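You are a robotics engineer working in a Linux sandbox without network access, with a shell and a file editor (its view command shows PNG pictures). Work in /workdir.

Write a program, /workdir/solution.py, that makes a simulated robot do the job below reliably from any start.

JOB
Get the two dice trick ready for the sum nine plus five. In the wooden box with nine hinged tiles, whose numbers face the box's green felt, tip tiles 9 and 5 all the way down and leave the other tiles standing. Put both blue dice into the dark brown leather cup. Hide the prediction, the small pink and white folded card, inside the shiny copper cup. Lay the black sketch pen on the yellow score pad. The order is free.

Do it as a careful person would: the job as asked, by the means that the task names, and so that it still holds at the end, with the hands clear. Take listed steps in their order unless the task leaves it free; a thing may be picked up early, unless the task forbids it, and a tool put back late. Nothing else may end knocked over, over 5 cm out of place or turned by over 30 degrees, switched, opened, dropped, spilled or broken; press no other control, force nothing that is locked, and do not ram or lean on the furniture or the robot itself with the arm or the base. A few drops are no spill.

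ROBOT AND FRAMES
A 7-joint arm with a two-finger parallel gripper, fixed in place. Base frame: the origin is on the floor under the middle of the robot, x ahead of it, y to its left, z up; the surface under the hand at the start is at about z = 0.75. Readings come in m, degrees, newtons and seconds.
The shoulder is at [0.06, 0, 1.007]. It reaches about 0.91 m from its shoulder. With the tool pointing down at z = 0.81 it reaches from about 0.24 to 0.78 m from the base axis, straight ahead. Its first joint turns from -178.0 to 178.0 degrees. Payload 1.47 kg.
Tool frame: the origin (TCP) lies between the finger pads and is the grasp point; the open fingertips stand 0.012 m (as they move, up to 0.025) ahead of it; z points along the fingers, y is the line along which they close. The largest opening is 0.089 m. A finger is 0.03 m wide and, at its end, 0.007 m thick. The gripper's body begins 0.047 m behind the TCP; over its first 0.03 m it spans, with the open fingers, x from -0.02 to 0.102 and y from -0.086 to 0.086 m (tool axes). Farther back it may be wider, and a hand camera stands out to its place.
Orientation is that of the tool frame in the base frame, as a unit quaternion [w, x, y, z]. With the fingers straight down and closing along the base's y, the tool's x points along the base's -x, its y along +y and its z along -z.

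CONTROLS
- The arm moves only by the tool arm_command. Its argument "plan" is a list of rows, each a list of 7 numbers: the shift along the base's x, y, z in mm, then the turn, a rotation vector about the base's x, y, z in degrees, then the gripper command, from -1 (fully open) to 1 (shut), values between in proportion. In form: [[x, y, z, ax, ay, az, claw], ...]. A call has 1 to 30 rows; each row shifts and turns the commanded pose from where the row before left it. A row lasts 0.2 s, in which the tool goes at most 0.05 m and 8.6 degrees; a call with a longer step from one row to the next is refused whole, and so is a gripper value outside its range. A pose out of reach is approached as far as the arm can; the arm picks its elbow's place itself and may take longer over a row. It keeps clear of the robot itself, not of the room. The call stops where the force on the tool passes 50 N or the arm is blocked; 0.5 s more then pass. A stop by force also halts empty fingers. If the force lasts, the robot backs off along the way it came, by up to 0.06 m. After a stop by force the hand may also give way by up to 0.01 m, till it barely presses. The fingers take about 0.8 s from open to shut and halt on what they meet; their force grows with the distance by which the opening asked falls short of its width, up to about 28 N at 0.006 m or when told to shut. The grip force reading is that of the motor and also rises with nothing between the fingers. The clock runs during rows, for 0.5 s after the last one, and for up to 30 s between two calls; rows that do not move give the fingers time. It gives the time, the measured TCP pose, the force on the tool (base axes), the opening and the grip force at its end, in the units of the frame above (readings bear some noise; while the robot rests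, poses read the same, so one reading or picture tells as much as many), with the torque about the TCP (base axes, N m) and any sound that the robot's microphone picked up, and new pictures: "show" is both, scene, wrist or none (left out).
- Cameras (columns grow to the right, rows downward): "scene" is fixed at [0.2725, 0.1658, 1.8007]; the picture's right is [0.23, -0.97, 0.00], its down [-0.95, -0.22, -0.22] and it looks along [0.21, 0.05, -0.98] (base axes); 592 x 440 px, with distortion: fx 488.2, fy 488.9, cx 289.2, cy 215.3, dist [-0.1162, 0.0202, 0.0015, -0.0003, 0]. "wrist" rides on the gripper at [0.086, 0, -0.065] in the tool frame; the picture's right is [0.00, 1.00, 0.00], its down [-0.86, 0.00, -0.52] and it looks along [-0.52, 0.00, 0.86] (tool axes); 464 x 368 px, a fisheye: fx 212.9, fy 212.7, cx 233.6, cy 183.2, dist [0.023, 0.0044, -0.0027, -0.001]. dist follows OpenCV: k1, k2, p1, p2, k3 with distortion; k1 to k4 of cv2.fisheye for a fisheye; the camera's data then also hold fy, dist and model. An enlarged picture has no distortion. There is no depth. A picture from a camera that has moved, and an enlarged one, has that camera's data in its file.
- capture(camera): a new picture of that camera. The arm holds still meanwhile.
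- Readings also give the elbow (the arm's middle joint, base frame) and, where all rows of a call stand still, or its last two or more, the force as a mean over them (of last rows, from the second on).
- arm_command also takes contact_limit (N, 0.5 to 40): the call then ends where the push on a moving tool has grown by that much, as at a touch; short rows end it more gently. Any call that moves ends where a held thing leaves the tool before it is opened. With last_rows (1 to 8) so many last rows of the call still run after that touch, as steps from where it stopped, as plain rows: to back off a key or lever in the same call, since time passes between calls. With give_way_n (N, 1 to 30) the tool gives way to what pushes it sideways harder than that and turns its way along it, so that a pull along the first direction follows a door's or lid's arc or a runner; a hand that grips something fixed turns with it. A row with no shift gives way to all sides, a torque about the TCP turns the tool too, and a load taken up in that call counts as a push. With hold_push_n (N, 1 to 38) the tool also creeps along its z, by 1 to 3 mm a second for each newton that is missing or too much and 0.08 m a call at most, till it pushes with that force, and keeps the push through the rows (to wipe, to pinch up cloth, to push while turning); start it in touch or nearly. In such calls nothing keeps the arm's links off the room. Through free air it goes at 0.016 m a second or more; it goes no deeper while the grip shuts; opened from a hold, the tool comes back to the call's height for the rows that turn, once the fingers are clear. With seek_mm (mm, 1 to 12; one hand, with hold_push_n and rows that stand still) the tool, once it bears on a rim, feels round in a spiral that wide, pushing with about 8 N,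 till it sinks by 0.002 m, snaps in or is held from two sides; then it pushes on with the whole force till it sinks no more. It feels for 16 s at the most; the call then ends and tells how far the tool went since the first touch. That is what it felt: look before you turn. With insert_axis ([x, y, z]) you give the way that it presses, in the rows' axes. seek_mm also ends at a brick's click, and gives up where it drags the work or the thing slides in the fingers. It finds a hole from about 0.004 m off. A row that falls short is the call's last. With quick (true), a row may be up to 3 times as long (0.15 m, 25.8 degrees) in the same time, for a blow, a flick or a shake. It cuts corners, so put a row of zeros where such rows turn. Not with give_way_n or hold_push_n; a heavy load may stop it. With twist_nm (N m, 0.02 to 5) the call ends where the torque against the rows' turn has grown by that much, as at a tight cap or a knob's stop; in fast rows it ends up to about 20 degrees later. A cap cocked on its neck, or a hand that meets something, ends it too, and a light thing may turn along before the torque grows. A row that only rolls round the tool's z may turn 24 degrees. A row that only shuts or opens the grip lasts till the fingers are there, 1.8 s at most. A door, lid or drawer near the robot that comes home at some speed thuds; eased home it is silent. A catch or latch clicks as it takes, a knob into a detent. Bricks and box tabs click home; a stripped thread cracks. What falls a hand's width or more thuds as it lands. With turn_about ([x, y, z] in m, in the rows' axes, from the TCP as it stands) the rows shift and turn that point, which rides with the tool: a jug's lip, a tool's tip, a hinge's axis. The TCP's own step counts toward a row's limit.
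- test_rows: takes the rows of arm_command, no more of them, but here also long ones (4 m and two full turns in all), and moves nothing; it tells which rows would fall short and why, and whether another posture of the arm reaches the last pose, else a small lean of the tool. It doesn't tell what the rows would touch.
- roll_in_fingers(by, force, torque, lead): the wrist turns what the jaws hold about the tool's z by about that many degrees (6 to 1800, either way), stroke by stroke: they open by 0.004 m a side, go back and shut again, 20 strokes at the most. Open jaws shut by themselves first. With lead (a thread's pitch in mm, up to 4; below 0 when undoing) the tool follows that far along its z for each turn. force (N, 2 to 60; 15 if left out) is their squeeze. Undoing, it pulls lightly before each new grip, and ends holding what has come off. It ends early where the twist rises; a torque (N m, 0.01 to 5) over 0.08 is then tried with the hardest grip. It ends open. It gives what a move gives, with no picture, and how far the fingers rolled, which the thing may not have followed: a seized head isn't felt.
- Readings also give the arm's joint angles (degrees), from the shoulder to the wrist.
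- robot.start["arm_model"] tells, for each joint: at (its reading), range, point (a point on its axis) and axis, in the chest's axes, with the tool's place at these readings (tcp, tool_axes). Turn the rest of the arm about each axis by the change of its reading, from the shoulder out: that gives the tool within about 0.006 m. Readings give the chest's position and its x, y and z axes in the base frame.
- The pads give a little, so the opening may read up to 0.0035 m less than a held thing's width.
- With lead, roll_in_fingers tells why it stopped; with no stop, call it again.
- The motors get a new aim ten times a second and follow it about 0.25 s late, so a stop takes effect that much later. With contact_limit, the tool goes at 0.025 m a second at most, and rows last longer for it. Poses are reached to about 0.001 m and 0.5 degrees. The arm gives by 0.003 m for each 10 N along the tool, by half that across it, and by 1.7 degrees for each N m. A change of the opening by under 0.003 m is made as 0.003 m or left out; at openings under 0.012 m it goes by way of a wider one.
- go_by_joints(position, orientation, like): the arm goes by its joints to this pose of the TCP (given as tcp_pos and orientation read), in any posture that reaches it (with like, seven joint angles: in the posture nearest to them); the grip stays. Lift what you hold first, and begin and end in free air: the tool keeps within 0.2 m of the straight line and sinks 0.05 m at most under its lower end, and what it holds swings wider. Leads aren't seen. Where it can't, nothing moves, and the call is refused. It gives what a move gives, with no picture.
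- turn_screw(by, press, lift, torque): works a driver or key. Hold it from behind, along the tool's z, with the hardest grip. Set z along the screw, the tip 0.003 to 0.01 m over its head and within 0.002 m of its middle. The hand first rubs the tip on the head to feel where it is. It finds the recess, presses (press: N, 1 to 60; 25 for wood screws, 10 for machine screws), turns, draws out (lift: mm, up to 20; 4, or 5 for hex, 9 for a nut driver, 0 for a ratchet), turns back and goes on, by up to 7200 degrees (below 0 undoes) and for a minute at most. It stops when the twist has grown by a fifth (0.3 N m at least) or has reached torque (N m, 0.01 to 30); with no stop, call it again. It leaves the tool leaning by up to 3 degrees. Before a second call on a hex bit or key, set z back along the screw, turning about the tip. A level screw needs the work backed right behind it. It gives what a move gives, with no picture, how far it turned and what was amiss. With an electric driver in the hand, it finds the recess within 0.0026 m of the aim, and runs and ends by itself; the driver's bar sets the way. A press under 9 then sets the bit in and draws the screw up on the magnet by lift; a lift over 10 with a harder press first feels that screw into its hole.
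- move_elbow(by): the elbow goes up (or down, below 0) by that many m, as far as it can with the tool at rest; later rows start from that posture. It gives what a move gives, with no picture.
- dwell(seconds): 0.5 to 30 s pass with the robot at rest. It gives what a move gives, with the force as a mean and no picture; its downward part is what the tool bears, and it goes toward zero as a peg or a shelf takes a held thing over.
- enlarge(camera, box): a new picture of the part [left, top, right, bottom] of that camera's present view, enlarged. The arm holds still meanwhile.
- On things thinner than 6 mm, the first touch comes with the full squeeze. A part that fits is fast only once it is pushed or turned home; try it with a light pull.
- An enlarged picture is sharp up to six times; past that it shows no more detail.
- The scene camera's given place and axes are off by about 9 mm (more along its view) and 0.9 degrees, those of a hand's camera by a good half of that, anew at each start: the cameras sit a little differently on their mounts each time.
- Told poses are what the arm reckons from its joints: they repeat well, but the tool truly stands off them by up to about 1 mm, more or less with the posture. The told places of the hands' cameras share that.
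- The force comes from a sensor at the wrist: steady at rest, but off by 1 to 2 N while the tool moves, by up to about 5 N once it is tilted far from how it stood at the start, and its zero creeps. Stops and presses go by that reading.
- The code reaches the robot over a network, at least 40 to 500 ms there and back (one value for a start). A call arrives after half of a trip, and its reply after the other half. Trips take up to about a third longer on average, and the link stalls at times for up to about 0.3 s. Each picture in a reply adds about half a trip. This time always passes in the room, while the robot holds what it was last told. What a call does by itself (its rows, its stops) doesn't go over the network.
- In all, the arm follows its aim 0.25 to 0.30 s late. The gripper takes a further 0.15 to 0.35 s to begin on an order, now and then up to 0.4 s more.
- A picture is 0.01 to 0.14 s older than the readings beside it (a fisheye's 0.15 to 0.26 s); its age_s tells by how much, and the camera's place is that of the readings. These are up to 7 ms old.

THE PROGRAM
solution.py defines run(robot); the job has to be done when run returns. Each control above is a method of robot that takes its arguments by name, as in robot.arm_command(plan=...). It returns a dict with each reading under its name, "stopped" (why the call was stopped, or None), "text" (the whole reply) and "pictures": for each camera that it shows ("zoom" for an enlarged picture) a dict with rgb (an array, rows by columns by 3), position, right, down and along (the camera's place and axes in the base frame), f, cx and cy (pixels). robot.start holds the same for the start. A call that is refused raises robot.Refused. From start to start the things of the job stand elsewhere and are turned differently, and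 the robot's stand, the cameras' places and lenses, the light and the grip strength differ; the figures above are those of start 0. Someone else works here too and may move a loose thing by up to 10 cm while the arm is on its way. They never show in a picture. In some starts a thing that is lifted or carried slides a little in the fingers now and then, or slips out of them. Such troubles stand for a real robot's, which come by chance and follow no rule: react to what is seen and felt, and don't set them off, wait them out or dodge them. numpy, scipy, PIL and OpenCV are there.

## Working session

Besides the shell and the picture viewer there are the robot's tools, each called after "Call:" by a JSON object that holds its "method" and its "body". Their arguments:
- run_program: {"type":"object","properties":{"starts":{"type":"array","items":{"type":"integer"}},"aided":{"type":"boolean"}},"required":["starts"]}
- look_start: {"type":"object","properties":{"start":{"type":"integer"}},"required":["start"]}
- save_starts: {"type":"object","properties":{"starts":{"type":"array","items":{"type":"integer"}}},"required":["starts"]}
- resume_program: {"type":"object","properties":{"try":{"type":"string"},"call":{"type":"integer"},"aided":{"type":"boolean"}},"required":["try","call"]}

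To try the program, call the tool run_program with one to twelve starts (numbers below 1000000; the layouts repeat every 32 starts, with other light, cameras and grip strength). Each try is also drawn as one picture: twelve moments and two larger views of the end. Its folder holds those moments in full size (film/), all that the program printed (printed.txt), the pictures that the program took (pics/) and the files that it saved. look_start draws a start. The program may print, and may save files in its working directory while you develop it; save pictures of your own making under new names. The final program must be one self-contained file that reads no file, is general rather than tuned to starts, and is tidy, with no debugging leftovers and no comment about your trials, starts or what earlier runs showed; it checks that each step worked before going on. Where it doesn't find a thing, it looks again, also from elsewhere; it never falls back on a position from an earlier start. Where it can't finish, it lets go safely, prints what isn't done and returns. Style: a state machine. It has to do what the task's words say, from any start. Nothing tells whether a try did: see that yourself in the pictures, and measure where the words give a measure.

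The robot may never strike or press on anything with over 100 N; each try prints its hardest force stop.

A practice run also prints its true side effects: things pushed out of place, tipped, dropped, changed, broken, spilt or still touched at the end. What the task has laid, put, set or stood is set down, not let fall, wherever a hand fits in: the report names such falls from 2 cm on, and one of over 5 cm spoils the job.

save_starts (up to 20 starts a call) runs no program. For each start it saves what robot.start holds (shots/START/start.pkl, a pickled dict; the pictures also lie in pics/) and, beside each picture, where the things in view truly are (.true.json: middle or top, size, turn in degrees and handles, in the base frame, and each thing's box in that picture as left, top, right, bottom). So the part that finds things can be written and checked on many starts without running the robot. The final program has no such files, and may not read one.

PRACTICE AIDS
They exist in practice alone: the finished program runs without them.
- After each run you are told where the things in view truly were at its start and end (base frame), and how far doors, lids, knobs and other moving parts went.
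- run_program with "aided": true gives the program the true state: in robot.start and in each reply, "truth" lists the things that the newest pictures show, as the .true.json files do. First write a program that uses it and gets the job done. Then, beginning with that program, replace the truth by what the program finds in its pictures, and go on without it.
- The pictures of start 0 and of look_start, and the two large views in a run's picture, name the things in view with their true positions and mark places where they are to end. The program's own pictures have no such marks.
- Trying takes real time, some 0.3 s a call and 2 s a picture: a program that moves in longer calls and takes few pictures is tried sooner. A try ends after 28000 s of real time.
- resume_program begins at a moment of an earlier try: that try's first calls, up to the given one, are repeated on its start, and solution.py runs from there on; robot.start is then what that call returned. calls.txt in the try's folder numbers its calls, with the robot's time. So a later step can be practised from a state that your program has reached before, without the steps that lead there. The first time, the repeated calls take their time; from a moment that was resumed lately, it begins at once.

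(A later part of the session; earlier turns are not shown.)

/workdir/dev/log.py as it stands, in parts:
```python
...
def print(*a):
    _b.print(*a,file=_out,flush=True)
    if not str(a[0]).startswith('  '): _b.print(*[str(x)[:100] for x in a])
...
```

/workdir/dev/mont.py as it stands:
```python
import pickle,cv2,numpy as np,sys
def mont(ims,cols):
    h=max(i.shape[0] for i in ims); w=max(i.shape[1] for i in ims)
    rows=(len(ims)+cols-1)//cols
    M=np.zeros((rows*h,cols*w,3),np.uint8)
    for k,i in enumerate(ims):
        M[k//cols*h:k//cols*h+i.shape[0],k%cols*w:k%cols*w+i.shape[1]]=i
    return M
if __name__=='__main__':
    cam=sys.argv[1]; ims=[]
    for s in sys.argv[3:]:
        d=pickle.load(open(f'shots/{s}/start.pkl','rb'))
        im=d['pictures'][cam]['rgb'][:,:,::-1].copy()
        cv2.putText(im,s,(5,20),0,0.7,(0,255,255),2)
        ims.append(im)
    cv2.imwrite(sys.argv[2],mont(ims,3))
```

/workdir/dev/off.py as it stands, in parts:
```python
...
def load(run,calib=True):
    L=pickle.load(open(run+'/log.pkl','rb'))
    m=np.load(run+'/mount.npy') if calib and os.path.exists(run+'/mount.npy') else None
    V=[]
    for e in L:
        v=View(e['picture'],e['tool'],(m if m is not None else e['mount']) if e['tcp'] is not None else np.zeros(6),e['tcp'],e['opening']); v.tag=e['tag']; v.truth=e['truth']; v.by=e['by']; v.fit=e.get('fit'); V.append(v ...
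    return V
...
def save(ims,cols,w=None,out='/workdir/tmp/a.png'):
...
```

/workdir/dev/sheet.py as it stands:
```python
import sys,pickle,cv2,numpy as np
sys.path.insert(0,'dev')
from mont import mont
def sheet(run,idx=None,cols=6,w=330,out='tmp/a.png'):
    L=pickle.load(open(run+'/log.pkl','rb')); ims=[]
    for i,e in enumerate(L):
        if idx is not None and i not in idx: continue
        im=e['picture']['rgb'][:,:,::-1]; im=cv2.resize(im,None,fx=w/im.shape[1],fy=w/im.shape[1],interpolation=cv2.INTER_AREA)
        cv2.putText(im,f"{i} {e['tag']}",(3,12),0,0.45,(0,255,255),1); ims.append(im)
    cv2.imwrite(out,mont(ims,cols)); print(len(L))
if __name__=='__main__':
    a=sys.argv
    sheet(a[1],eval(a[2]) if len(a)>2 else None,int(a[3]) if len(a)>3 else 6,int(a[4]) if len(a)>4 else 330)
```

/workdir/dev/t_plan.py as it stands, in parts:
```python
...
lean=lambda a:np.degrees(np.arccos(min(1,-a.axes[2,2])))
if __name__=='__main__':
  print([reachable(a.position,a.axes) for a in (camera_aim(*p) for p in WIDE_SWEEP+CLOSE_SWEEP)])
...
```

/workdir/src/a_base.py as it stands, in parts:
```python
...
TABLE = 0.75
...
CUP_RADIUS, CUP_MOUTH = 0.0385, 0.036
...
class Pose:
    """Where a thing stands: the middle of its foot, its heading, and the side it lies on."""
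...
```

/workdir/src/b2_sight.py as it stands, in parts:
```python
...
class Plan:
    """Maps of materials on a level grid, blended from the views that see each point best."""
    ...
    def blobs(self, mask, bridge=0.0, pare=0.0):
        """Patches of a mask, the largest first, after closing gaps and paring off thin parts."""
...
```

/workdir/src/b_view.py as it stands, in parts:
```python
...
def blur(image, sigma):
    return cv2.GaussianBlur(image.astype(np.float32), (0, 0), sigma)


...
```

```bash
cd /workdir; cat src/e_job.py
```

```text
# ---------------------------------------------------------------- what is on the table

# Camera places of a sweep over the table: bearing, radius, height, side and lean.
WIDE_SWEEP = [(80, 0.60, 0.42, 0, 28), (52, 0.64, 0.42, 0, 30), (22, 0.62, 0.42, 0, 30), (-8, 0.62, 0.42, 0, 30),
              (12, 0.44, 0.30, 80, 0), (40, 0.50, 0.28, 0, 5), (68, 0.44, 0.30, -80, 0)]
CLOSE_SWEEP = ([(direction, 0.76, 0.33, 0, 32) for direction in range(100, -21, -24)]
               + [(direction, 0.50, 0.30, 0, 15) for direction in range(-10, 96, 21)])
SWEEP_CENTRE = SHOULDER + 0.5 * heading(38)


class Missing(Setback):
    """A thing was not found, in spite of a search."""


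class Scene:
    """Keeps, for each kind of thing, the places where it was seen, the likeliest first."""

    def __init__(self, arm):
        self.arm = arm
        self.table = None
        self.leads = {name: [] for name in KINDS}

    def sweep(self, places):
        views = []
        for place in places:
            aim = camera_aim(*place)
            self.arm.travel(aim.position, aim.axes)
            views.append(self.arm.look())
        return views

    def survey(self):
        """Calibrate the camera, and find the table and all that is on it."""
        self.arm.unfold(camera_aim(*WIDE_SWEEP[0]))
        views = self.sweep(WIDE_SWEEP)
        self.arm.mount = calibrate(views, SWEEP_CENTRE)
        self.table = table_outline(Plan(views, SWEEP_CENTRE, 0.7, 0.0, 0.004))
        plan = Plan(views, SWEEP_CENTRE, 0.7, 0.008)
        for name in KINDS:
            self.leads[name] = self.sightings(name, plan)

    def known(self, name):
        return self.leads[name][:2 if name == "die" else 1]

    def sightings(self, name, plan):
        """Where a plan shows such a thing, with its foot on the table, the pad or the felt."""
        poses = KINDS[name].spot(plan, self.table)
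        if name not in LOOSE:
            return poses
        cups = [cup for other in CUP_HEIGHT for cup in self.known(other)]
        return [replace(pose, foot=at_height(pose.foot, TABLE + self.support(pose.foot))) for pose in poses
                if all(apart(pose.foot, cup.foot) > CUP_RADIUS - 0.008 for cup in cups)]

    def support(self, point):
        for name, half, height in (("pad", PAD_HALF, PAD_HEIGHT), ("box", BOX_HALF, FELT_HEIGHT)):
            if any((np.abs(pose.local(point)[:2]) < half).all() for pose in self.known(name)):
                return height
        return 0.0

    def notice(self, plan, but):
        """Follow the other things, where a new picture shows that they were moved."""
        for name in KINDS.keys() - {but}:
            if any(apart(pose.foot, plan.centre) < plan.half for pose in self.known(name)):
                seen = self.sightings(name, plan)
                for index, old in enumerate(self.known(name)):
                    new = min(seen, key=lambda pose: apart(pose.foot, old.foot), default=old)
                    if 0.015 < apart(new.foot, old.foot) < 0.13 and all(apart(new.foot, p.foot) > 0.015 for p in self.known(name)):
                        self.leads[name][index] = new

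    def solids(self, but):
        return [solid for name, kind in KINDS.items() for pose in self.known(name) if pose is not but
                for solid in kind.solids(pose)]

    def examine(self, name, lead):
        """Measure a thing from close by: its score, its pose, the last picture, and other sightings."""
        kind, close, seen = KINDS[name], [], []
        for side in kind.sides:
            aim = cheapest(look_options(lead.foot + kind.height * UP, kind.distance, side, kind.slant))[1]
            if aim is None:
                return 0.0, lead, None, seen
            self.arm.travel(aim.position, aim.axes)
            view = self.arm.look()
            plan = Plan([view], lead.foot, 0.3, 0.008)
            self.notice(plan, name)
            seen = sorted(self.sightings(name, plan), key=lambda pose: apart(pose.foot, lead.foot))
            if seen and apart(seen[0].foot, lead.foot) < 0.3 * kind.radius + 0.01:
                lead = seen.pop(0)
            close.append(self.arm.zoom(view, lead.foot + kind.height * UP, kind.radius))
        return *kind.fit(close, lead, self.table), close[-1], seen

    def locate(self, name):
        """Find a thing where it was last seen, else near there, else anywhere; gives its pose and a close view."""
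        leads = self.leads[name]
        for sweep in (None, WIDE_SWEEP, CLOSE_SWEEP):
            if sweep:
                leads[:] = self.sightings(name, Plan(self.sweep(sweep), SWEEP_CENTRE, 0.7, 0.008))
            refuted = []
            while leads and len(refuted) < 4:
                lead = leads.pop(0)
                score, pose, view, seen = self.examine(name, lead)
                if score > KINDS[name].least_score:
                    others = [] if name != "die" else seen + leads
                    leads[:] = distinct([pose] + others)
                    return pose, view
                refuted.append(lead)
                leads[:] = distinct(refuted + seen + leads)[len(distinct(refuted)):]
        raise Missing(f"the {name} is nowhere to be seen")

    def confirm(self, name, pose):
        """From where the hand is now, is a thing still where it was measured?"""
        kind = KINDS[name]
        view = self.arm.look()
        score, found = kind.fit([self.arm.zoom(view, pose.foot + kind.height * UP, kind.radius)], pose, self.table)
        ends = [[kind.radius / 2, 0, 0]] if name in ("box", "pad", "pen") else [[0, 0, 0]]
        shift = max(apart(found.foot, pose.foot), apart(found.place(ends)[0], pose.place(ends)[0]))
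        return score > 0.7 * kind.least_score and shift < kind.tolerance


def distinct(poses):
    kept = []
    for pose in poses:
        if all(apart(pose.foot, other.foot) > 0.015 for other in kept):
            kept.append(pose)
    return kept


# ---------------------------------------------------------------- the state machine

@dataclass(frozen=True)
class Step:
    """A part of the job: the thing to carry, if any, where to, and how to hold and leave it."""
    words: str
    place: str
    thing: str | None = None
    grips: callable = None
    drops: callable = None
    widths: tuple = ()


DICE = Step("both blue dice in the leather cup", "leather cup", "die", die_grips,
            partial(cup_drops, "leather cup"), (0.012, 0.028))
CARD = Step("the card in the copper cup", "copper cup", "card", card_grips,
            partial(cup_drops, "copper cup"), (0.0015, 0.03))
PEN = Step("the pen on the score pad", "pad", "pen", pen_grips, pen_drops, (0.004, 0.013))
TILES = Step("tiles 9 and 5 down and the others standing", "box")
STEPS = (DICE, CARD, PEN, TILES)
MOST_TRIES = 12


class State(Enum):
    SURVEY = auto()
    CHOOSE = auto()
    INSPECT = auto()
    PICK = auto()
    DELIVER = auto()
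    TIP = auto()
    RECOVER = auto()
    PUT_BACK = auto()
    RETREAT = auto()
    DONE = auto()


class Job:
    """Each state is a method that gives the next state. A step counts as done once it is seen
    to be, and all steps are inspected again after the last thing has been touched."""

    def __init__(self, robot):
        self.arm = Arm(robot)
        self.scene = Scene(self.arm)
        self.troubles = (Setback, robot.Refused)
        self.step = STEPS[0]
        self.done, self.abandoned = set(), set()
        self.tries, self.released = Counter(), Counter()
        self.grip = self.place = self.tile = None
        self.failed_grips = []

    def run(self):
        state, setbacks_in_a_row = State.SURVEY, 0
        while state is not State.DONE and setbacks_in_a_row < 6:
            try:
                state, setbacks_in_a_row = getattr(self, state.name.lower())(), 0
            except self.troubles as trouble:
                print(f"{state.name.lower()}: {trouble}")
                self.tries[self.step] += MOST_TRIES // 2 if isinstance(trouble, Missing) else 1
                setbacks_in_a_row += 1
                state = state if state in (State.SURVEY, State.PUT_BACK, State.RETREAT) else State.RECOVER
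        left = [step.words for step in STEPS if step not in self.done]
        print("Not done: " + "; ".join(left) if left else "The trick is ready.")

    def survey(self):
        self.scene.survey()
        return State.CHOOSE

    def choose(self):
        first = STEPS.index(self.step)
        for step in STEPS[first:] + STEPS[:first]:
            if step not in self.done | self.abandoned:
                self.step = step
                return State.INSPECT
        return State.RETREAT

    def inspect(self):
        self.arm.set_opening(FULL_OPENING)
        self.place, view = self.scene.locate(self.step.place)
        if self.seen_done(view):
            self.done.add(self.step)
            return State.CHOOSE
        if self.tries[self.step] >= MOST_TRIES or (self.step is TILES and self.tile is None):
            self.abandoned.add(self.step)
            return State.CHOOSE
        self.tries[self.step] += 1
        self.done.clear()
        return State.TIP if self.step is TILES else State.PICK

    def seen_done(self, view):
        if self.step is DICE:
            faces = inside_cup(view, self.place, "unred", 0.022) / DIE_EDGE ** 2
            return faces > 1.65 or (faces > 0.5 and self.released[DICE] >= 2)
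        if self.step is CARD:
            return inside_cup(view, self.place, "unred", 0.03) > 2.5e-4
        if self.step is PEN:
            pens = spot_pen(Plan([view], self.place.foot, 0.15, PAD_HEIGHT + PEN_RADIUS, 0.001), self.scene.table)
            return any((overhang(pen, self.place) < [0.006, -0.002]).all() for pen in pens)
        down = tiles_down(view, self.place)
        self.tile = next((number for number in WANTED_TILES if number not in down), None)
        return down == set(WANTED_TILES)

    def hover(self, aim, vantage, name, pose):
        """Go to just above an aim, by way of a place from which to see that the thing there has not been moved."""
        self.arm.travel(vantage, aim.axes)
        if self.grip is None:
            self.arm.set_opening(aim.opening)
        if self.arm.position[2] > vantage[2] + 0.005:
            self.arm.creep(vantage, aim.axes)
        if not self.scene.confirm(name, pose):
            raise Setback(f"the {name} is not where it was")
        if apart(vantage, aim.position) > 0.002:
            self.arm.move(aim.hover, aim.axes, 0.02)

    def holding(self):
        return self.grip is not None and self.step.widths[0] < self.arm.opening < self.step.widths[1]

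    def pick(self):
        name = self.step.thing
        pose, _ = self.scene.locate(name)
        solids = [solid for solid in self.scene.solids(but=pose) if solid.clearance([pose.foot]) < 0.15]

        def extra(aim):
            repeats = sum(apart(aim.position, old.position) < 0.02 and np.abs(aim.axes - old.axes).max() < 0.2
                          for old in self.failed_grips)
            return crowding(solids, aim) + 40 * repeats

        aim = choose(self.step.grips(pose, self.place), extra)
        self.hover(aim, aim.hover, name, pose)
        self.failed_grips.append(aim)
        self.arm.creep(aim.position + 0.004 * UP, aim.axes)
        if self.arm.command(self.arm.rows_to(aim.position, aim.axes, 0.001), contact_limit=TOUCH):
            self.arm.move(self.arm.position + 0.001 * UP, aim.axes)
        self.arm.set_opening(0.0)
        self.grip = replace(aim, opening=self.arm.opening)
        if not self.holding():
            self.grip = None
            self.arm.set_opening(aim.opening)
            raise Setback(f"the fingers missed the {name}")
        self.failed_grips.pop()
        self.scene.leads[name].remove(pose)
        self.arm.rise()
        return State.DELIVER

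    def deliver(self):
        if self.place is None:
            self.place, _ = self.scene.locate(self.step.place)
        place, self.place = self.place, None
        aim = choose(self.step.drops(self.grip, place),
                     partial(crowding, [solid for solid in self.scene.solids(but=place) if solid.clearance([place.foot]) < 0.15]))
        self.hover(aim, aim.position + aim.axes[:, 2] * HOVER / aim.axes[2, 2], self.step.place, place)
        if self.step is PEN:
            if not self.arm.touch_down(aim, 0.006):
                raise Setback("the pen did not meet the pad")
        else:
            self.arm.creep(aim.position, aim.axes)
        if not self.holding():
            raise Setback(f"the {self.step.thing} has left the fingers")
        self.let_go(aim.opening)
        self.released[self.step] += 1
        return State.INSPECT

    def let_go(self, opening):
        self.arm.set_opening(opening)
        if self.step is PEN:
            self.scene.leads["pen"].insert(0, Pose(at_height(self.arm.position, TABLE)))
        self.grip = None
        self.arm.rise()

    def tip(self):
        box = self.place
        aim = choose(tile_strokes(box, self.tile))
        self.hover(aim, aim.hover, "box", box)
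        self.arm.creep(aim.position, aim.axes)
        self.arm.creep(aim.position + TILE_STROKE * heading(box.yaw), aim.axes)
        self.arm.rise()
        return State.INSPECT

    def recover(self):
        self.arm.command(self.arm.still())
        if self.grip is not None and not self.holding():
            self.grip = None
            self.scene.leads[self.step.thing].insert(0, Pose(at_height(self.arm.position, TABLE), lie=None if self.step is CARD else 0))
        self.arm.rise()
        if self.tries[self.step] > MOST_TRIES:
            self.abandoned.add(self.step)
            return State.CHOOSE if self.grip is None else State.PUT_BACK
        return State.CHOOSE if self.grip is None else State.DELIVER

    def put_back(self):
        if self.grip is not None:
            self.arm.travel(self.grip.position, self.grip.axes)
            self.arm.touch_down(self.grip, 0.006)
            self.let_go(self.grip.opening + 2 * RELEASE)
        return State.CHOOSE

    def retreat(self):
        aim = camera_aim(*WIDE_SWEEP[1])
        self.arm.travel(aim.position, aim.axes)
        return State.DONE


def run(robot):
    Job(robot).run()
```

```bash
cd /workdir; grep -v aim runs/013_start69/dev.txt | head -60; python3 dev/sheet.py runs/013_start69 "range(12,32)" 7 260
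```

```text
  mount [ 0.3  2.   1.7 -1.4 -0.5  2.8] {'box': 1, 'pad': 1, 'leather cup': 1, 'copper cup': 1, 'die': 2, 'card': 3, 'pen': 1}
  #8 t30 examine leather cup 0.76 (0.3413,0.3854,0.750,0d) d0.5
  inside unred 0 mm2
  #10 t33 examine die 0.94 (0.3073,0.5061,0.750,140d) d1.3
  #12 t40 confirm die 0.92 (0.3074,0.5057,0.750,141d) d0.4
  shut 0.0179 [-0.3, 0.1, 0.2]
  #14 t51 confirm leather cup 0.44 (0.3408,0.3824,0.750,0d) d3.0
  #16 t62 examine leather cup 0.74 (0.3413,0.3854,0.750,0d) d0.0
  inside unred 851 mm2
  #18 t67 examine copper cup 0.92 (0.1814,0.7589,0.750,0d) d1.0
  inside unred 0 mm2
  #22 t78 examine card 0.90 (0.4528,0.0437,0.750,-48d) d5.2
  #24 t92 confirm card 0.93 (0.4520,0.0430,0.750,-50d) d1.0
  shut 0.0144 [-0.2, -0.5, 2.3]
  #26 t106 confirm copper cup 0.72 (0.1814,0.7594,0.750,0d) d0.5
  #28 t118 examine copper cup 0.91 (0.1809,0.7589,0.750,0d) d1.0
  inside unred 126 mm2
  #39 t148 examine card -0.71 (0.0456,0.8895,0.750,46d,lie5) d2.5
  #43 t164 examine card -43.72 (-0.0796,0.6613,0.750,-98d,lie5) d69.0
  #47 t185 examine card -0.57 (0.0627,0.8286,0.750,56d,lie5) d6.9
  #51 t202 examine card 0.00 (0.2078,0.2301,0.750,45d,lie2) d27.8
  #67 t254 examine card 0.00 (0.1561,0.2669,0.750,45d) d48.0
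pick: the card is nowhere to be seen
  #69 t268 examine copper cup 0.90 (0.1809,0.7589,0.750,0d) d1.0
  inside unred 142 mm2
  #80 t299 examine card 0.00 (0.2074,0.2292,0.750,45d,lie2) d28.3
  #84 t319 examine card -42.49 (0.3184,0.1445,0.750,40d,lie3) d85.5
  #100 t371 examine card 0.00 (0.1531,0.2659,0.750,45d) d48.0
  #104 t392 examine card 0.61 (0.9377,0.3732,0.750,-75d,lie4) d29.0
pick: that place is out of reach
  #106 t408 examine copper cup 0.90 (0.1809,0.7589,0.750,0d) d1.4
  inside unred 129 mm2
  #110 t419 examine card 0.43 (0.9288,0.3694,0.750,-96d,lie4) d9.6
  #114 t430 examine card 0.60 (0.9378,0.3734,0.750,-75d,lie4) d29.0
pick: that place is out of reach
  #116 t445 examine copper cup 0.90 (0.1814,0.7589,0.750,0d) d1.0
  inside unred 141 mm2
  #118 t453 examine pad 0.89 (0.7625,-0.0781,0.750,-2d) d0.6
  #120 t457 examine pen 1.04 (0.2326,0.3260,0.750,141d) d1.1
  #122 t466 confirm pen 0.89 (0.2334,0.3279,0.750,141d) d2.1
  shut 0.008 [0.0, -0.6, -0.2]
  #123 t483 confirm pad 0.85 (0.7630,-0.0786,0.750,-1d) d0.7
  [stop] 489.9 stopped in row 7: the force on the tool changed by as much as was asked; the commanded pose now lies on the ro [0.7622, -0.0766, 0.7851] [-0.3, -0.6, 0.2] 0.008
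  #125 t497 examine pad 0.85 (0.7628,-0.0780,0.750,-2d) d1.1
  #126 t502 examine box 0.86 (0.5506,0.4076,0.750,45d) d1.2
  tiles set()
  #127 t505 confirm box 0.87 (0.5524,0.4079,0.750,45d) d1.9
  #128 t516 examine box 0.80 (0.5500,0.4081,0.750,45d) d0.8
  tiles {9}
  #129 t519 confirm box 0.80 (0.5509,0.4089,0.750,45d) d1.2
  #130 t530 examine box 0.76 (0.5503,0.4082,0.750,45d) d1.4
  tiles {9, 5}
  #132 t533 examine leather cup 0.75 (0.3417,0.3854,0.750,0d) d0.7
  inside unred 794 mm2
  #134 t539 examine pad 0.85 (0.7625,-0.0780,0.750,-2d) d0.4
Not done: the card in the copper cup
end t 543.6
135
```

View /workdir/tmp/a.png

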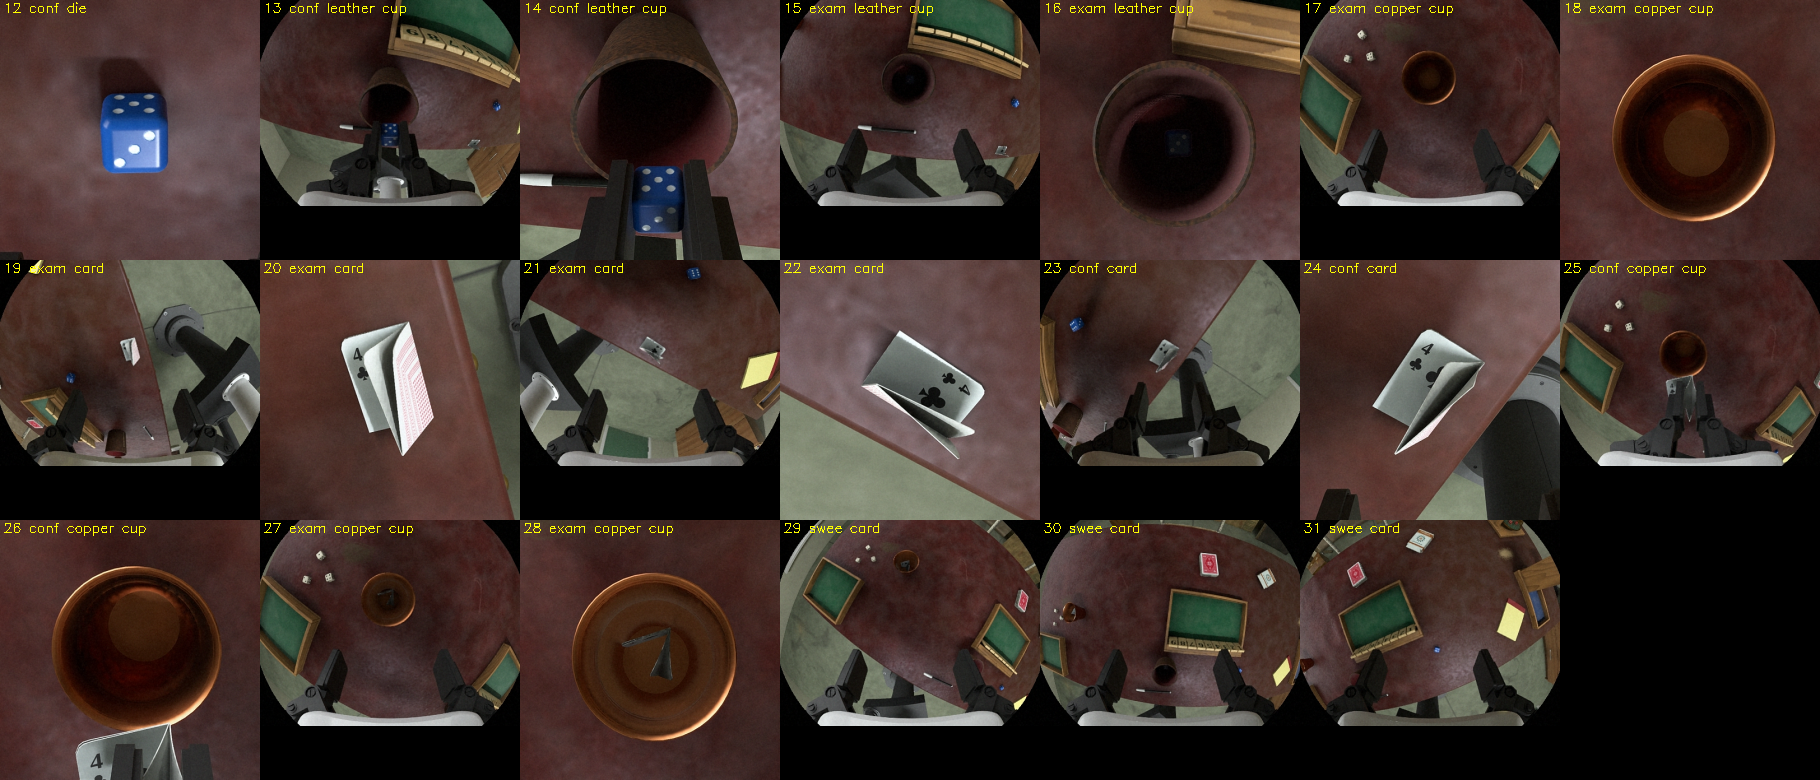

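```bash
cd /workdir; ls runs; cat > dev/cups.py <<'E'
from off import *
import re
def collect():
    out=[]
    for run in sorted(glob.glob('/workdir/runs/0*')):
        if not os.path.exists(run+'/dev.txt') or not os.path.exists(run+'/log.pkl'): continue
        lines=open(run+'/dev.txt').read().split('\n'); V=None
        for a,b in zip(lines,lines[1:]):
            m=re.match(r'  #(\d+) t\d+ examine (leather cup|copper cup) \S+ \(([-\d.]+),([-\d.]+)',a)
            if m and 'inside' in b:
                V=V or load(run)
                i=int(m[1]); out.append((run[-11:],i,m[2],Pose(np.array([float(m[3]),float(m[4]),TABLE])),V[i],b.split()[-2]))
    return out
if __name__=='__main__':
    C=collect(); 
    for name,fn in (('leather cup','a'),('copper cup','b')):
        ims=[]; last={}
        for run,i,n,cup,v,a in C:
            if n!=name: continue
            last[run]=last.get(run,0)+1
            if last[run]>3: continue
            h,w=v.rgb.shape[:2]; im=v.rgb[h//5:4*h//5,w//5:4*w//5].astype(np.float32)
            im=255*(im/255)**0.5
            im=cv2.resize(im,(200,200),interpolation=cv2.INTER_AREA).astype(np.uint8)
            cv2.putText(im,f"{run[:3]} {run[-2:]} #{i} {a}",(3,12),0,0.45,(0,255,255),1); ims.append(im)
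        print(name,len(ims)); save(ims,9,out=f'/workdir/tmp/{fn}.png')
E
cd dev; python3 cups.py
```

```text
002_start1
004_start6
005_start6
006_start34
006_start37
006_start40
006_start47
007_start47
008_start34
008_start37
008_start40
008_start42
008_start53
008_start54
008_start59
009_start70
010_start70
011_start70
012_start66
013_start69
013_start72
013_start74
013_start79
013_start89
013_start91
leather cup 18
copper cup 16
```

View /workdir/tmp/a.png

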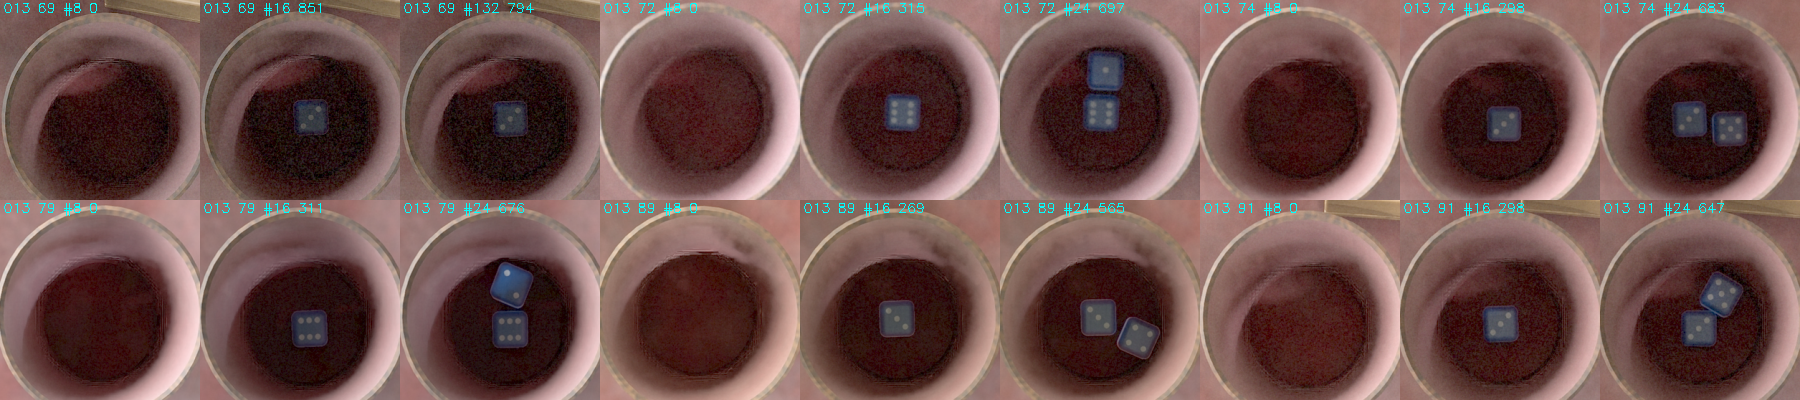

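View /workdir/tmp/b.png

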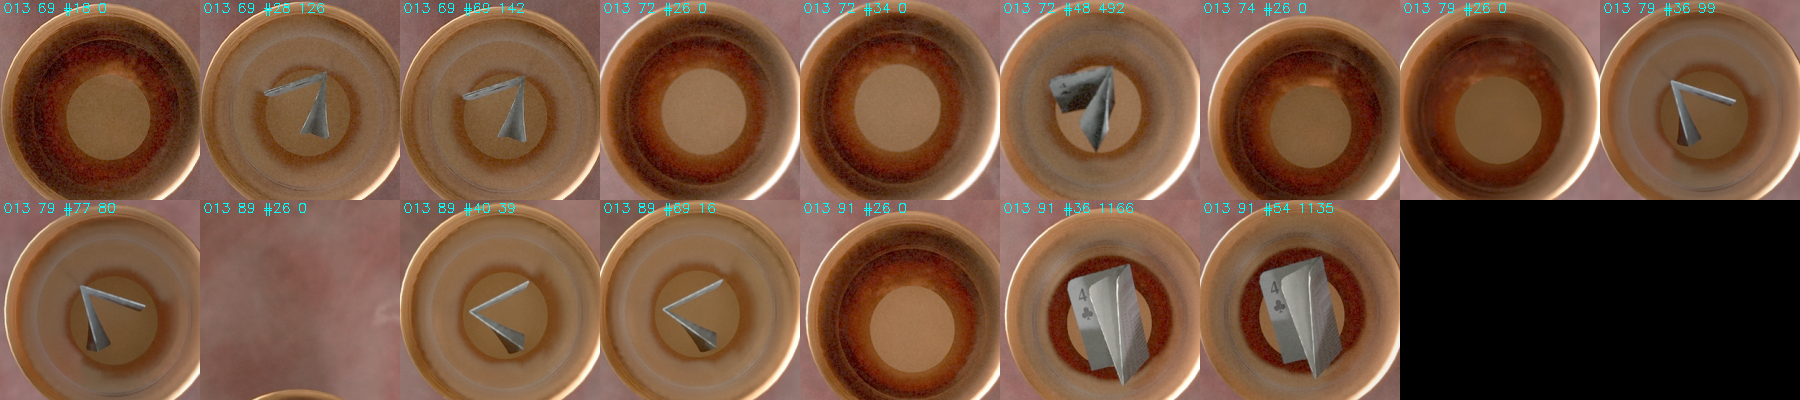

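```bash
cd /workdir/dev; cat > t_in.py <<'E'
from cups import *
C=collect(); ims=[]
for run,i,n,cup,v,a in C:
    H=0.022 if n[0]=='l' else 0.04
    plan=Plan([v],cup.foot,CUP_RADIUS,H,0.0005)
    rgb=cv2.remap(blur(v.rgb,1.2),plan.pixels[0],None,cv2.INTER_LINEAR)
    r=np.linalg.norm((plan.grid-cup.foot)[...,:2],axis=2)
    R,G,B=np.moveaxis(rgb,2,0)
    row=[]
    for k,c in((0.75,4),(0.75,2.5),(0.6,4),(0.9,2)):
        m=(B>k*R+c)&(r<0.033)
        row.append([round(1e6*sum(b.area for b in plan.blobs(m,bridge=0.001,pare=p))) for p in (0.0005,0.002)])
    m=(B>0.75*R+4)&(r<0.03)
    print(run,i,n[0],a,row,np.round(np.median(rgb[m],axis=0)) if m.any() else '',np.round(np.median(rgb[~m&(r<0.025)],axis=0)),v.rgb.shape[0])
E
python3 t_in.py
```

```text
013_start69 8 l 0 [[0, 0], [0, 0], [0, 0], [0, 0]]  [8. 2. 2.] 464
013_start69 16 l 851 [[237, 234], [258, 256], [252, 250], [250, 248]] [11. 13. 17.] [5. 2. 1.] 464
013_start69 18 c 0 [[0, 0], [0, 0], [0, 0], [0, 0]]  [61. 31. 11.] 464
013_start69 28 c 126 [[91, 0], [130, 29], [182, 66], [0, 0]] [46. 46. 42.] [56. 29. 11.] 464
013_start69 69 c 142 [[137, 34], [156, 67], [200, 92], [17, 0]] [48. 48. 44.] [55. 28. 11.] 464
013_start69 106 c 129 [[124, 31], [146, 43], [192, 93], [11, 0]] [46. 45. 41.] [50. 25.  9.] 464
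013_start69 116 c 141 [[142, 31], [165, 54], [214, 107], [22, 0]] [46. 46. 43.] [50. 25.  9.] 464
013_start69 132 l 794 [[243, 241], [264, 262], [258, 256], [255, 252]] [11. 12. 17.] [5. 2. 2.] 464
013_start72 8 l 0 [[0, 0], [0, 0], [0, 0], [0, 0]]  [21.  4.  4.] 464
013_start72 16 l 315 [[296, 293], [303, 302], [306, 306], [295, 292]] [23. 27. 39.] [14.  3.  3.] 464
013_start72 24 l 697 [[641, 638], [654, 651], [654, 651], [645, 642]] [17. 21. 35.] [11.  2.  2.] 464
013_start72 26 c 0 [[0, 0], [0, 0], [0, 0], [0, 0]]  [85. 48. 24.] 464
013_start72 34 c 0 [[0, 0], [0, 0], [0, 0], [0, 0]]  [84. 47. 23.] 464
013_start72 48 c 492 [[360, 318], [387, 374], [423, 413], [301, 276]] [51. 53. 51.] [51. 23. 12.] 464
013_start72 64 l 686 [[645, 642], [657, 654], [659, 656], [646, 643]] [20. 25. 40.] [12.  3.  3.] 464
013_start72 66 c 552 [[377, 360], [406, 393], [441, 428], [324, 265]] [48. 50. 47.] [51. 24. 12.] 464
013_start74 8 l 0 [[0, 0], [0, 0], [0, 0], [0, 0]]  [13.  2.  2.] 464
013_start74 16 l 298 [[266, 262], [277, 276], [284, 282], [264, 263]] [18. 19. 26.] [9. 2. 2.] 464
013_start74 24 l 683 [[546, 538], [578, 574], [581, 577], [560, 519]] [16. 17. 24.] [6. 1. 1.] 464
013_start74 26 c 0 [[0, 0], [0, 0], [0, 0], [0, 0]]  [59. 29. 10.] 464
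013_start79 8 l 0 [[0, 0], [0, 0], [4, 0], [0, 0]]  [12.  1.  1.] 464
013_start79 16 l 311 [[274, 271], [288, 287], [287, 286], [278, 276]] [12. 13. 20.] [6. 1. 1.] 464
013_start79 24 l 676 [[609, 606], [630, 628], [627, 624], [615, 589]] [12. 15. 24.] [6. 1. 1.] 464
013_start79 26 c 0 [[0, 0], [0, 0], [0, 0], [0, 0]]  [55. 27.  9.] 464
013_start79 36 c 99 [[132, 30], [146, 58], [165, 74], [104, 0]] [55. 59. 60.] [44. 22.  8.] 464
013_start79 77 c 80 [[114, 13], [126, 30], [154, 57], [89, 0]] [49. 53. 54.] [44. 22.  7.] 464
013_start79 134 l 689 [[606, 602], [630, 628], [629, 627], [614, 611]] [12. 15. 23.] [6. 1. 1.] 464
013_start89 8 l 0 [[0, 0], [0, 0], [0, 0], [0, 0]]  [19.  3.  2.] 464
013_start89 16 l 269 [[232, 230], [245, 243], [255, 254], [228, 172]] [21. 23. 25.] [10.  1.  1.] 464
013_start89 24 l 565 [[474, 451], [505, 498], [526, 519], [437, 318]] [24. 24. 27.] [10.  1.  1.] 464
013_start89 26 c 0 [[0, 0], [0, 0], [0, 0], [0, 0]]  [0. 0. 0.] 464
013_start89 40 c 39 [[78, 0], [90, 0], [136, 19], [6, 0]] [71. 71. 65.] [64. 33. 11.] 464
013_start89 69 c 16 [[60, 0], [79, 0], [114, 21], [0, 0]] [76. 76. 70.] [67. 34. 12.] 464
013_start89 135 l 564 [[453, 430], [504, 497], [521, 514], [431, 332]] [23. 24. 27.] [10.  1.  1.] 464
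013_start91 8 l 0 [[0, 0], [0, 0], [0, 0], [0, 0]]  [24.  4.  3.] 464
013_start91 16 l 298 [[279, 277], [286, 285], [290, 288], [277, 275]] [25. 27. 35.] [14.  3.  2.] 464
013_start91 24 l 647 [[573, 569], [590, 588], [595, 591], [576, 572]] [21. 22. 30.] [12.  2.  2.] 464
013_start91 26 c 0 [[0, 0], [0, 0], [0, 0], [0, 0]]  [97. 50. 22.] 464
013_start91 36 c 1166 [[948, 909], [1027, 989], [1145, 1135], [220, 195]] [78. 76. 69.] [39. 26. 17.] 464
013_start91 52 l 633 [[590, 587], [607, 605], [612, 609], [589, 586]] [24. 26. 35.] [14.  2.  2.] 464
013_start91 54 c 1135 [[856, 824], [926, 895], [1074, 1057], [121, 112]] [67. 66. 60.] [32. 23. 15.] 464
```

```bash
cd /workdir; sed -n 14,50p runs/013_start74/dev.txt | cut -c1-170; python3 dev/sheet.py runs/013_start74 "[26,28,30,31,32,33,34,35,36,37,38,39]" 6 300; cp tmp/a.png tmp/b.png
```

```text
  #20 t71 confirm die 0.93 (0.3703,0.2998,0.750,60d) d0.9
  shut 0.0182 [-0.1, 0.1, 0.1]
  aim deliver cost -15 (extra 0) [0.2563 0.6062 0.827 ] roll 0 lean 0 open 0.027 cpu 0.1
  #22 t83 confirm leather cup 0.49 (0.2563,0.6047,0.750,0d) d1.5
  #24 t93 examine leather cup 0.83 (0.2563,0.6057,0.750,0d) d0.0
  inside unred 683 mm2
  #26 t96 examine copper cup 0.90 (0.2552,0.8133,0.750,0d) d2.2
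  inside unred 0 mm2
  #30 t106 examine card 0.93 (0.4394,0.4648,0.750,124d) d6.1
  aim pick cost 193 (extra 93) [0.4329 0.4692 0.7866] roll 58 lean 0 open 0.036 cpu 0.1
  #32 t120 confirm card 0.95 (0.4382,0.4639,0.750,124d) d1.5
  shut 0.0118 [-0.2, 0.2, 0.6]
  aim deliver cost 32 (extra 0) [0.2447 0.8021 0.8567] roll 1 lean 35 open 0.021 cpu 0.0
  #34 t132 confirm copper cup 0.00 (0.2557,0.8128,0.750,0d) d0.7
deliver: the copper cup is not where it was
  #36 t135 examine copper cup 0.53 (0.2548,0.8131,0.750,0d) d1.8
  aim deliver cost 32 (extra 0) [0.2443 0.802  0.8567] roll 1 lean 35 open 0.021 cpu 0.0
  #38 t137 confirm copper cup 0.00 (0.2558,0.8131,0.750,0d) d1.0
deliver: the copper cup is not where it was
  #40 t139 examine copper cup 0.52 (0.2553,0.8131,0.750,0d) d0.5
  aim deliver cost 32 (extra 0) [0.2448 0.802  0.8567] roll 1 lean 35 open 0.021 cpu 0.0
  #42 t141 confirm copper cup 0.00 (0.2553,0.8131,0.750,0d) d0.0
deliver: the copper cup is not where it was
  #44 t144 examine copper cup 0.52 (0.2548,0.8131,0.750,0d) d1.6
  aim deliver cost 32 (extra 0) [0.2443 0.802  0.8567] roll 1 lean 35 open 0.021 cpu 0.0
  #46 t146 confirm copper cup 0.00 (0.2553,0.8131,0.750,0d) d0.5
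deliver: the copper cup is not where it was
  #48 t149 examine copper cup 0.51 (0.2550,0.8135,0.750,0d) d2.9
  aim deliver cost 32 (extra 0) [0.2445 0.8023 0.8567] roll 1 lean 35 open 0.021 cpu 0.0
  #50 t150 confirm copper cup 0.00 (0.2565,0.8130,0.750,0d) d1.6
deliver: the copper cup is not where it was
  #52 t153 examine copper cup 0.50 (0.2554,0.8131,0.750,0d) d2.2
  aim deliver cost 32 (extra 0) [0.2449 0.802  0.8567] roll 1 lean 35 open 0.021 cpu 0.0
  #54 t155 confirm copper cup 0.00 (0.2559,0.8131,0.750,0d) d0.5
deliver: the copper cup is not where it was
  #56 t158 examine copper cup 0.50 (0.2549,0.8136,0.750,0d) d0.7
  aim deliver cost 32 (extra 0) [0.2444 0.8024 0.8567] roll 1 lean 35 open 0.021 cpu 0.0
79
```

View /workdir/tmp/b.png

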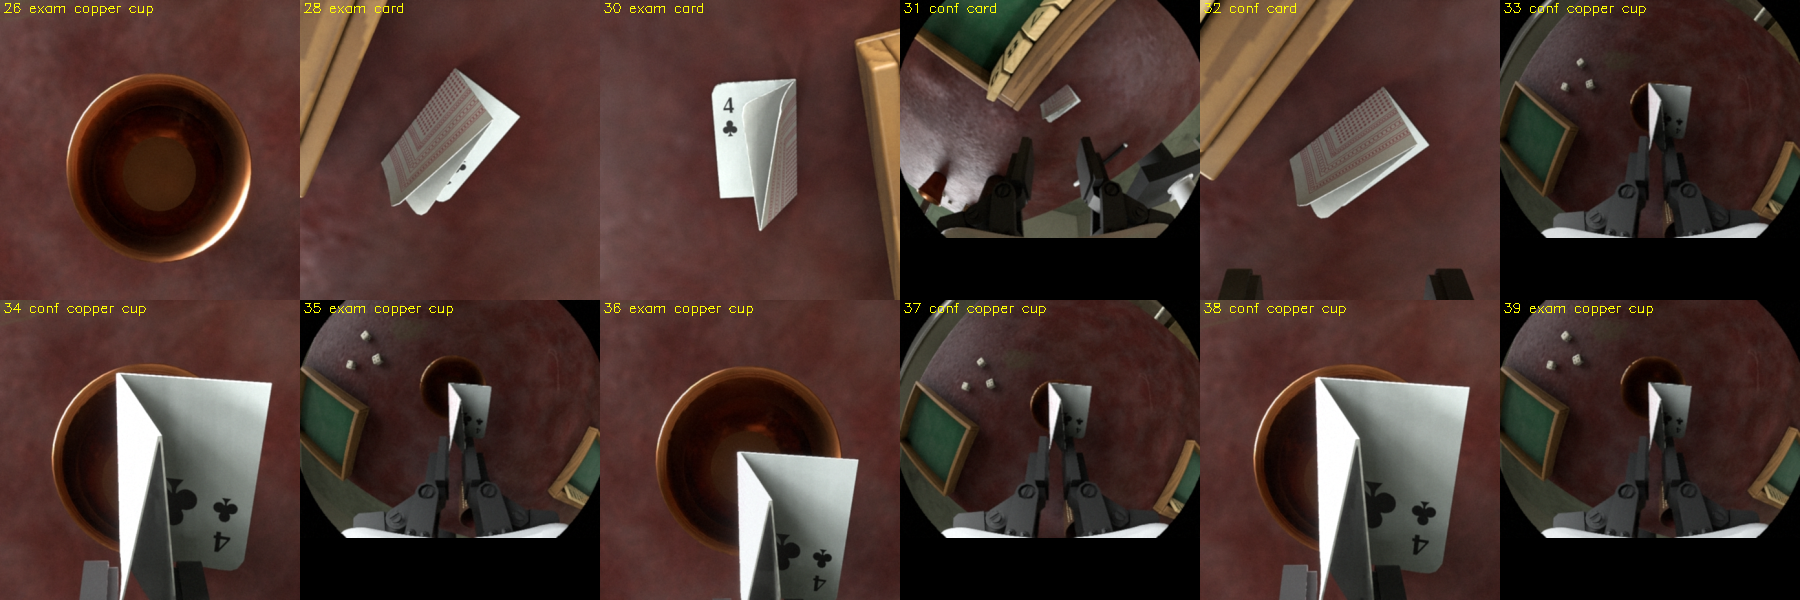

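```bash
cd /workdir/dev; cat > held.py <<'E'
from off import *
import re
def collect():
    out=[]
    for run in sorted(glob.glob('/workdir/runs/01*')):
        if not os.path.exists(run+'/log.pkl'): continue
        V=load(run); n=0
        for i,v in enumerate(V):
            if v.tag.startswith('conf copper') and v.fisheye and n<1:
                fit=[w.fit for w in V[:i] if w.fit and w.fit[0]=='card'][-1]
                hov=[w for w in V[:i] if w.tag.startswith('conf card')][-1]
                out.append((run[-11:],i,v,fit,hov)); n+=1
    return out
if __name__=='__main__':
    ims=[]
    for run,i,v,fit,hov in collect():
        im=cv2.resize(v.rgb[110:310,134:334],None,fx=2,fy=2,interpolation=cv2.INTER_CUBIC)
        cv2.putText(im,f"{run[:3]} {run[-2:]} #{i} {v.opening}",(3,12),0,0.45,(0,255,255),1); ims.append(im)
    save(ims,4)
E
python3 held.py; grep -h -A3 "examine card 0.[89]" ../runs/01*/dev.txt | grep -E "aim pick|shut"
```

```text
  aim pick cost 1 (extra 0) [0.4519 0.0399 0.7866] roll 19 lean 0 open 0.046 cpu 0.0
  shut 0.0144 [-0.2, -0.5, 2.3]
  aim pick cost 4 (extra 0) [ 0.6811 -0.143   0.7866] roll 80 lean 0 open 0.046 cpu 0.0
  shut 0.0 [0.0, 0.1, 0.0]
  aim pick cost 3 (extra 0) [ 0.6901 -0.0848  0.7866] roll 63 lean 0 open 0.046 cpu 0.0
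  shut 0.0127 [-0.6, 0.2, 2.9]
  aim pick cost 193 (extra 93) [0.4329 0.4692 0.7866] roll 58 lean 0 open 0.036 cpu 0.1
  shut 0.0118 [-0.2, 0.2, 0.6]
  aim pick cost 1 (extra 0) [ 0.6313 -0.1514  0.7866] roll -28 lean 0 open 0.046 cpu 0.0
  shut 0.0121 [-0.1, -0.3, 0.6]
  aim pick cost 2 (extra 0) [0.4854 0.3193 0.7866] roll -32 lean 0 open 0.046 cpu 0.0
  shut 0.012 [-1.4, -1.8, 4.6]
  aim pick cost 3 (extra 0) [0.5884 0.0146 0.7866] roll 65 lean 0 open 0.046 cpu 0.0
  shut 0.0115 [-0.1, -0.1, 0.9]
```

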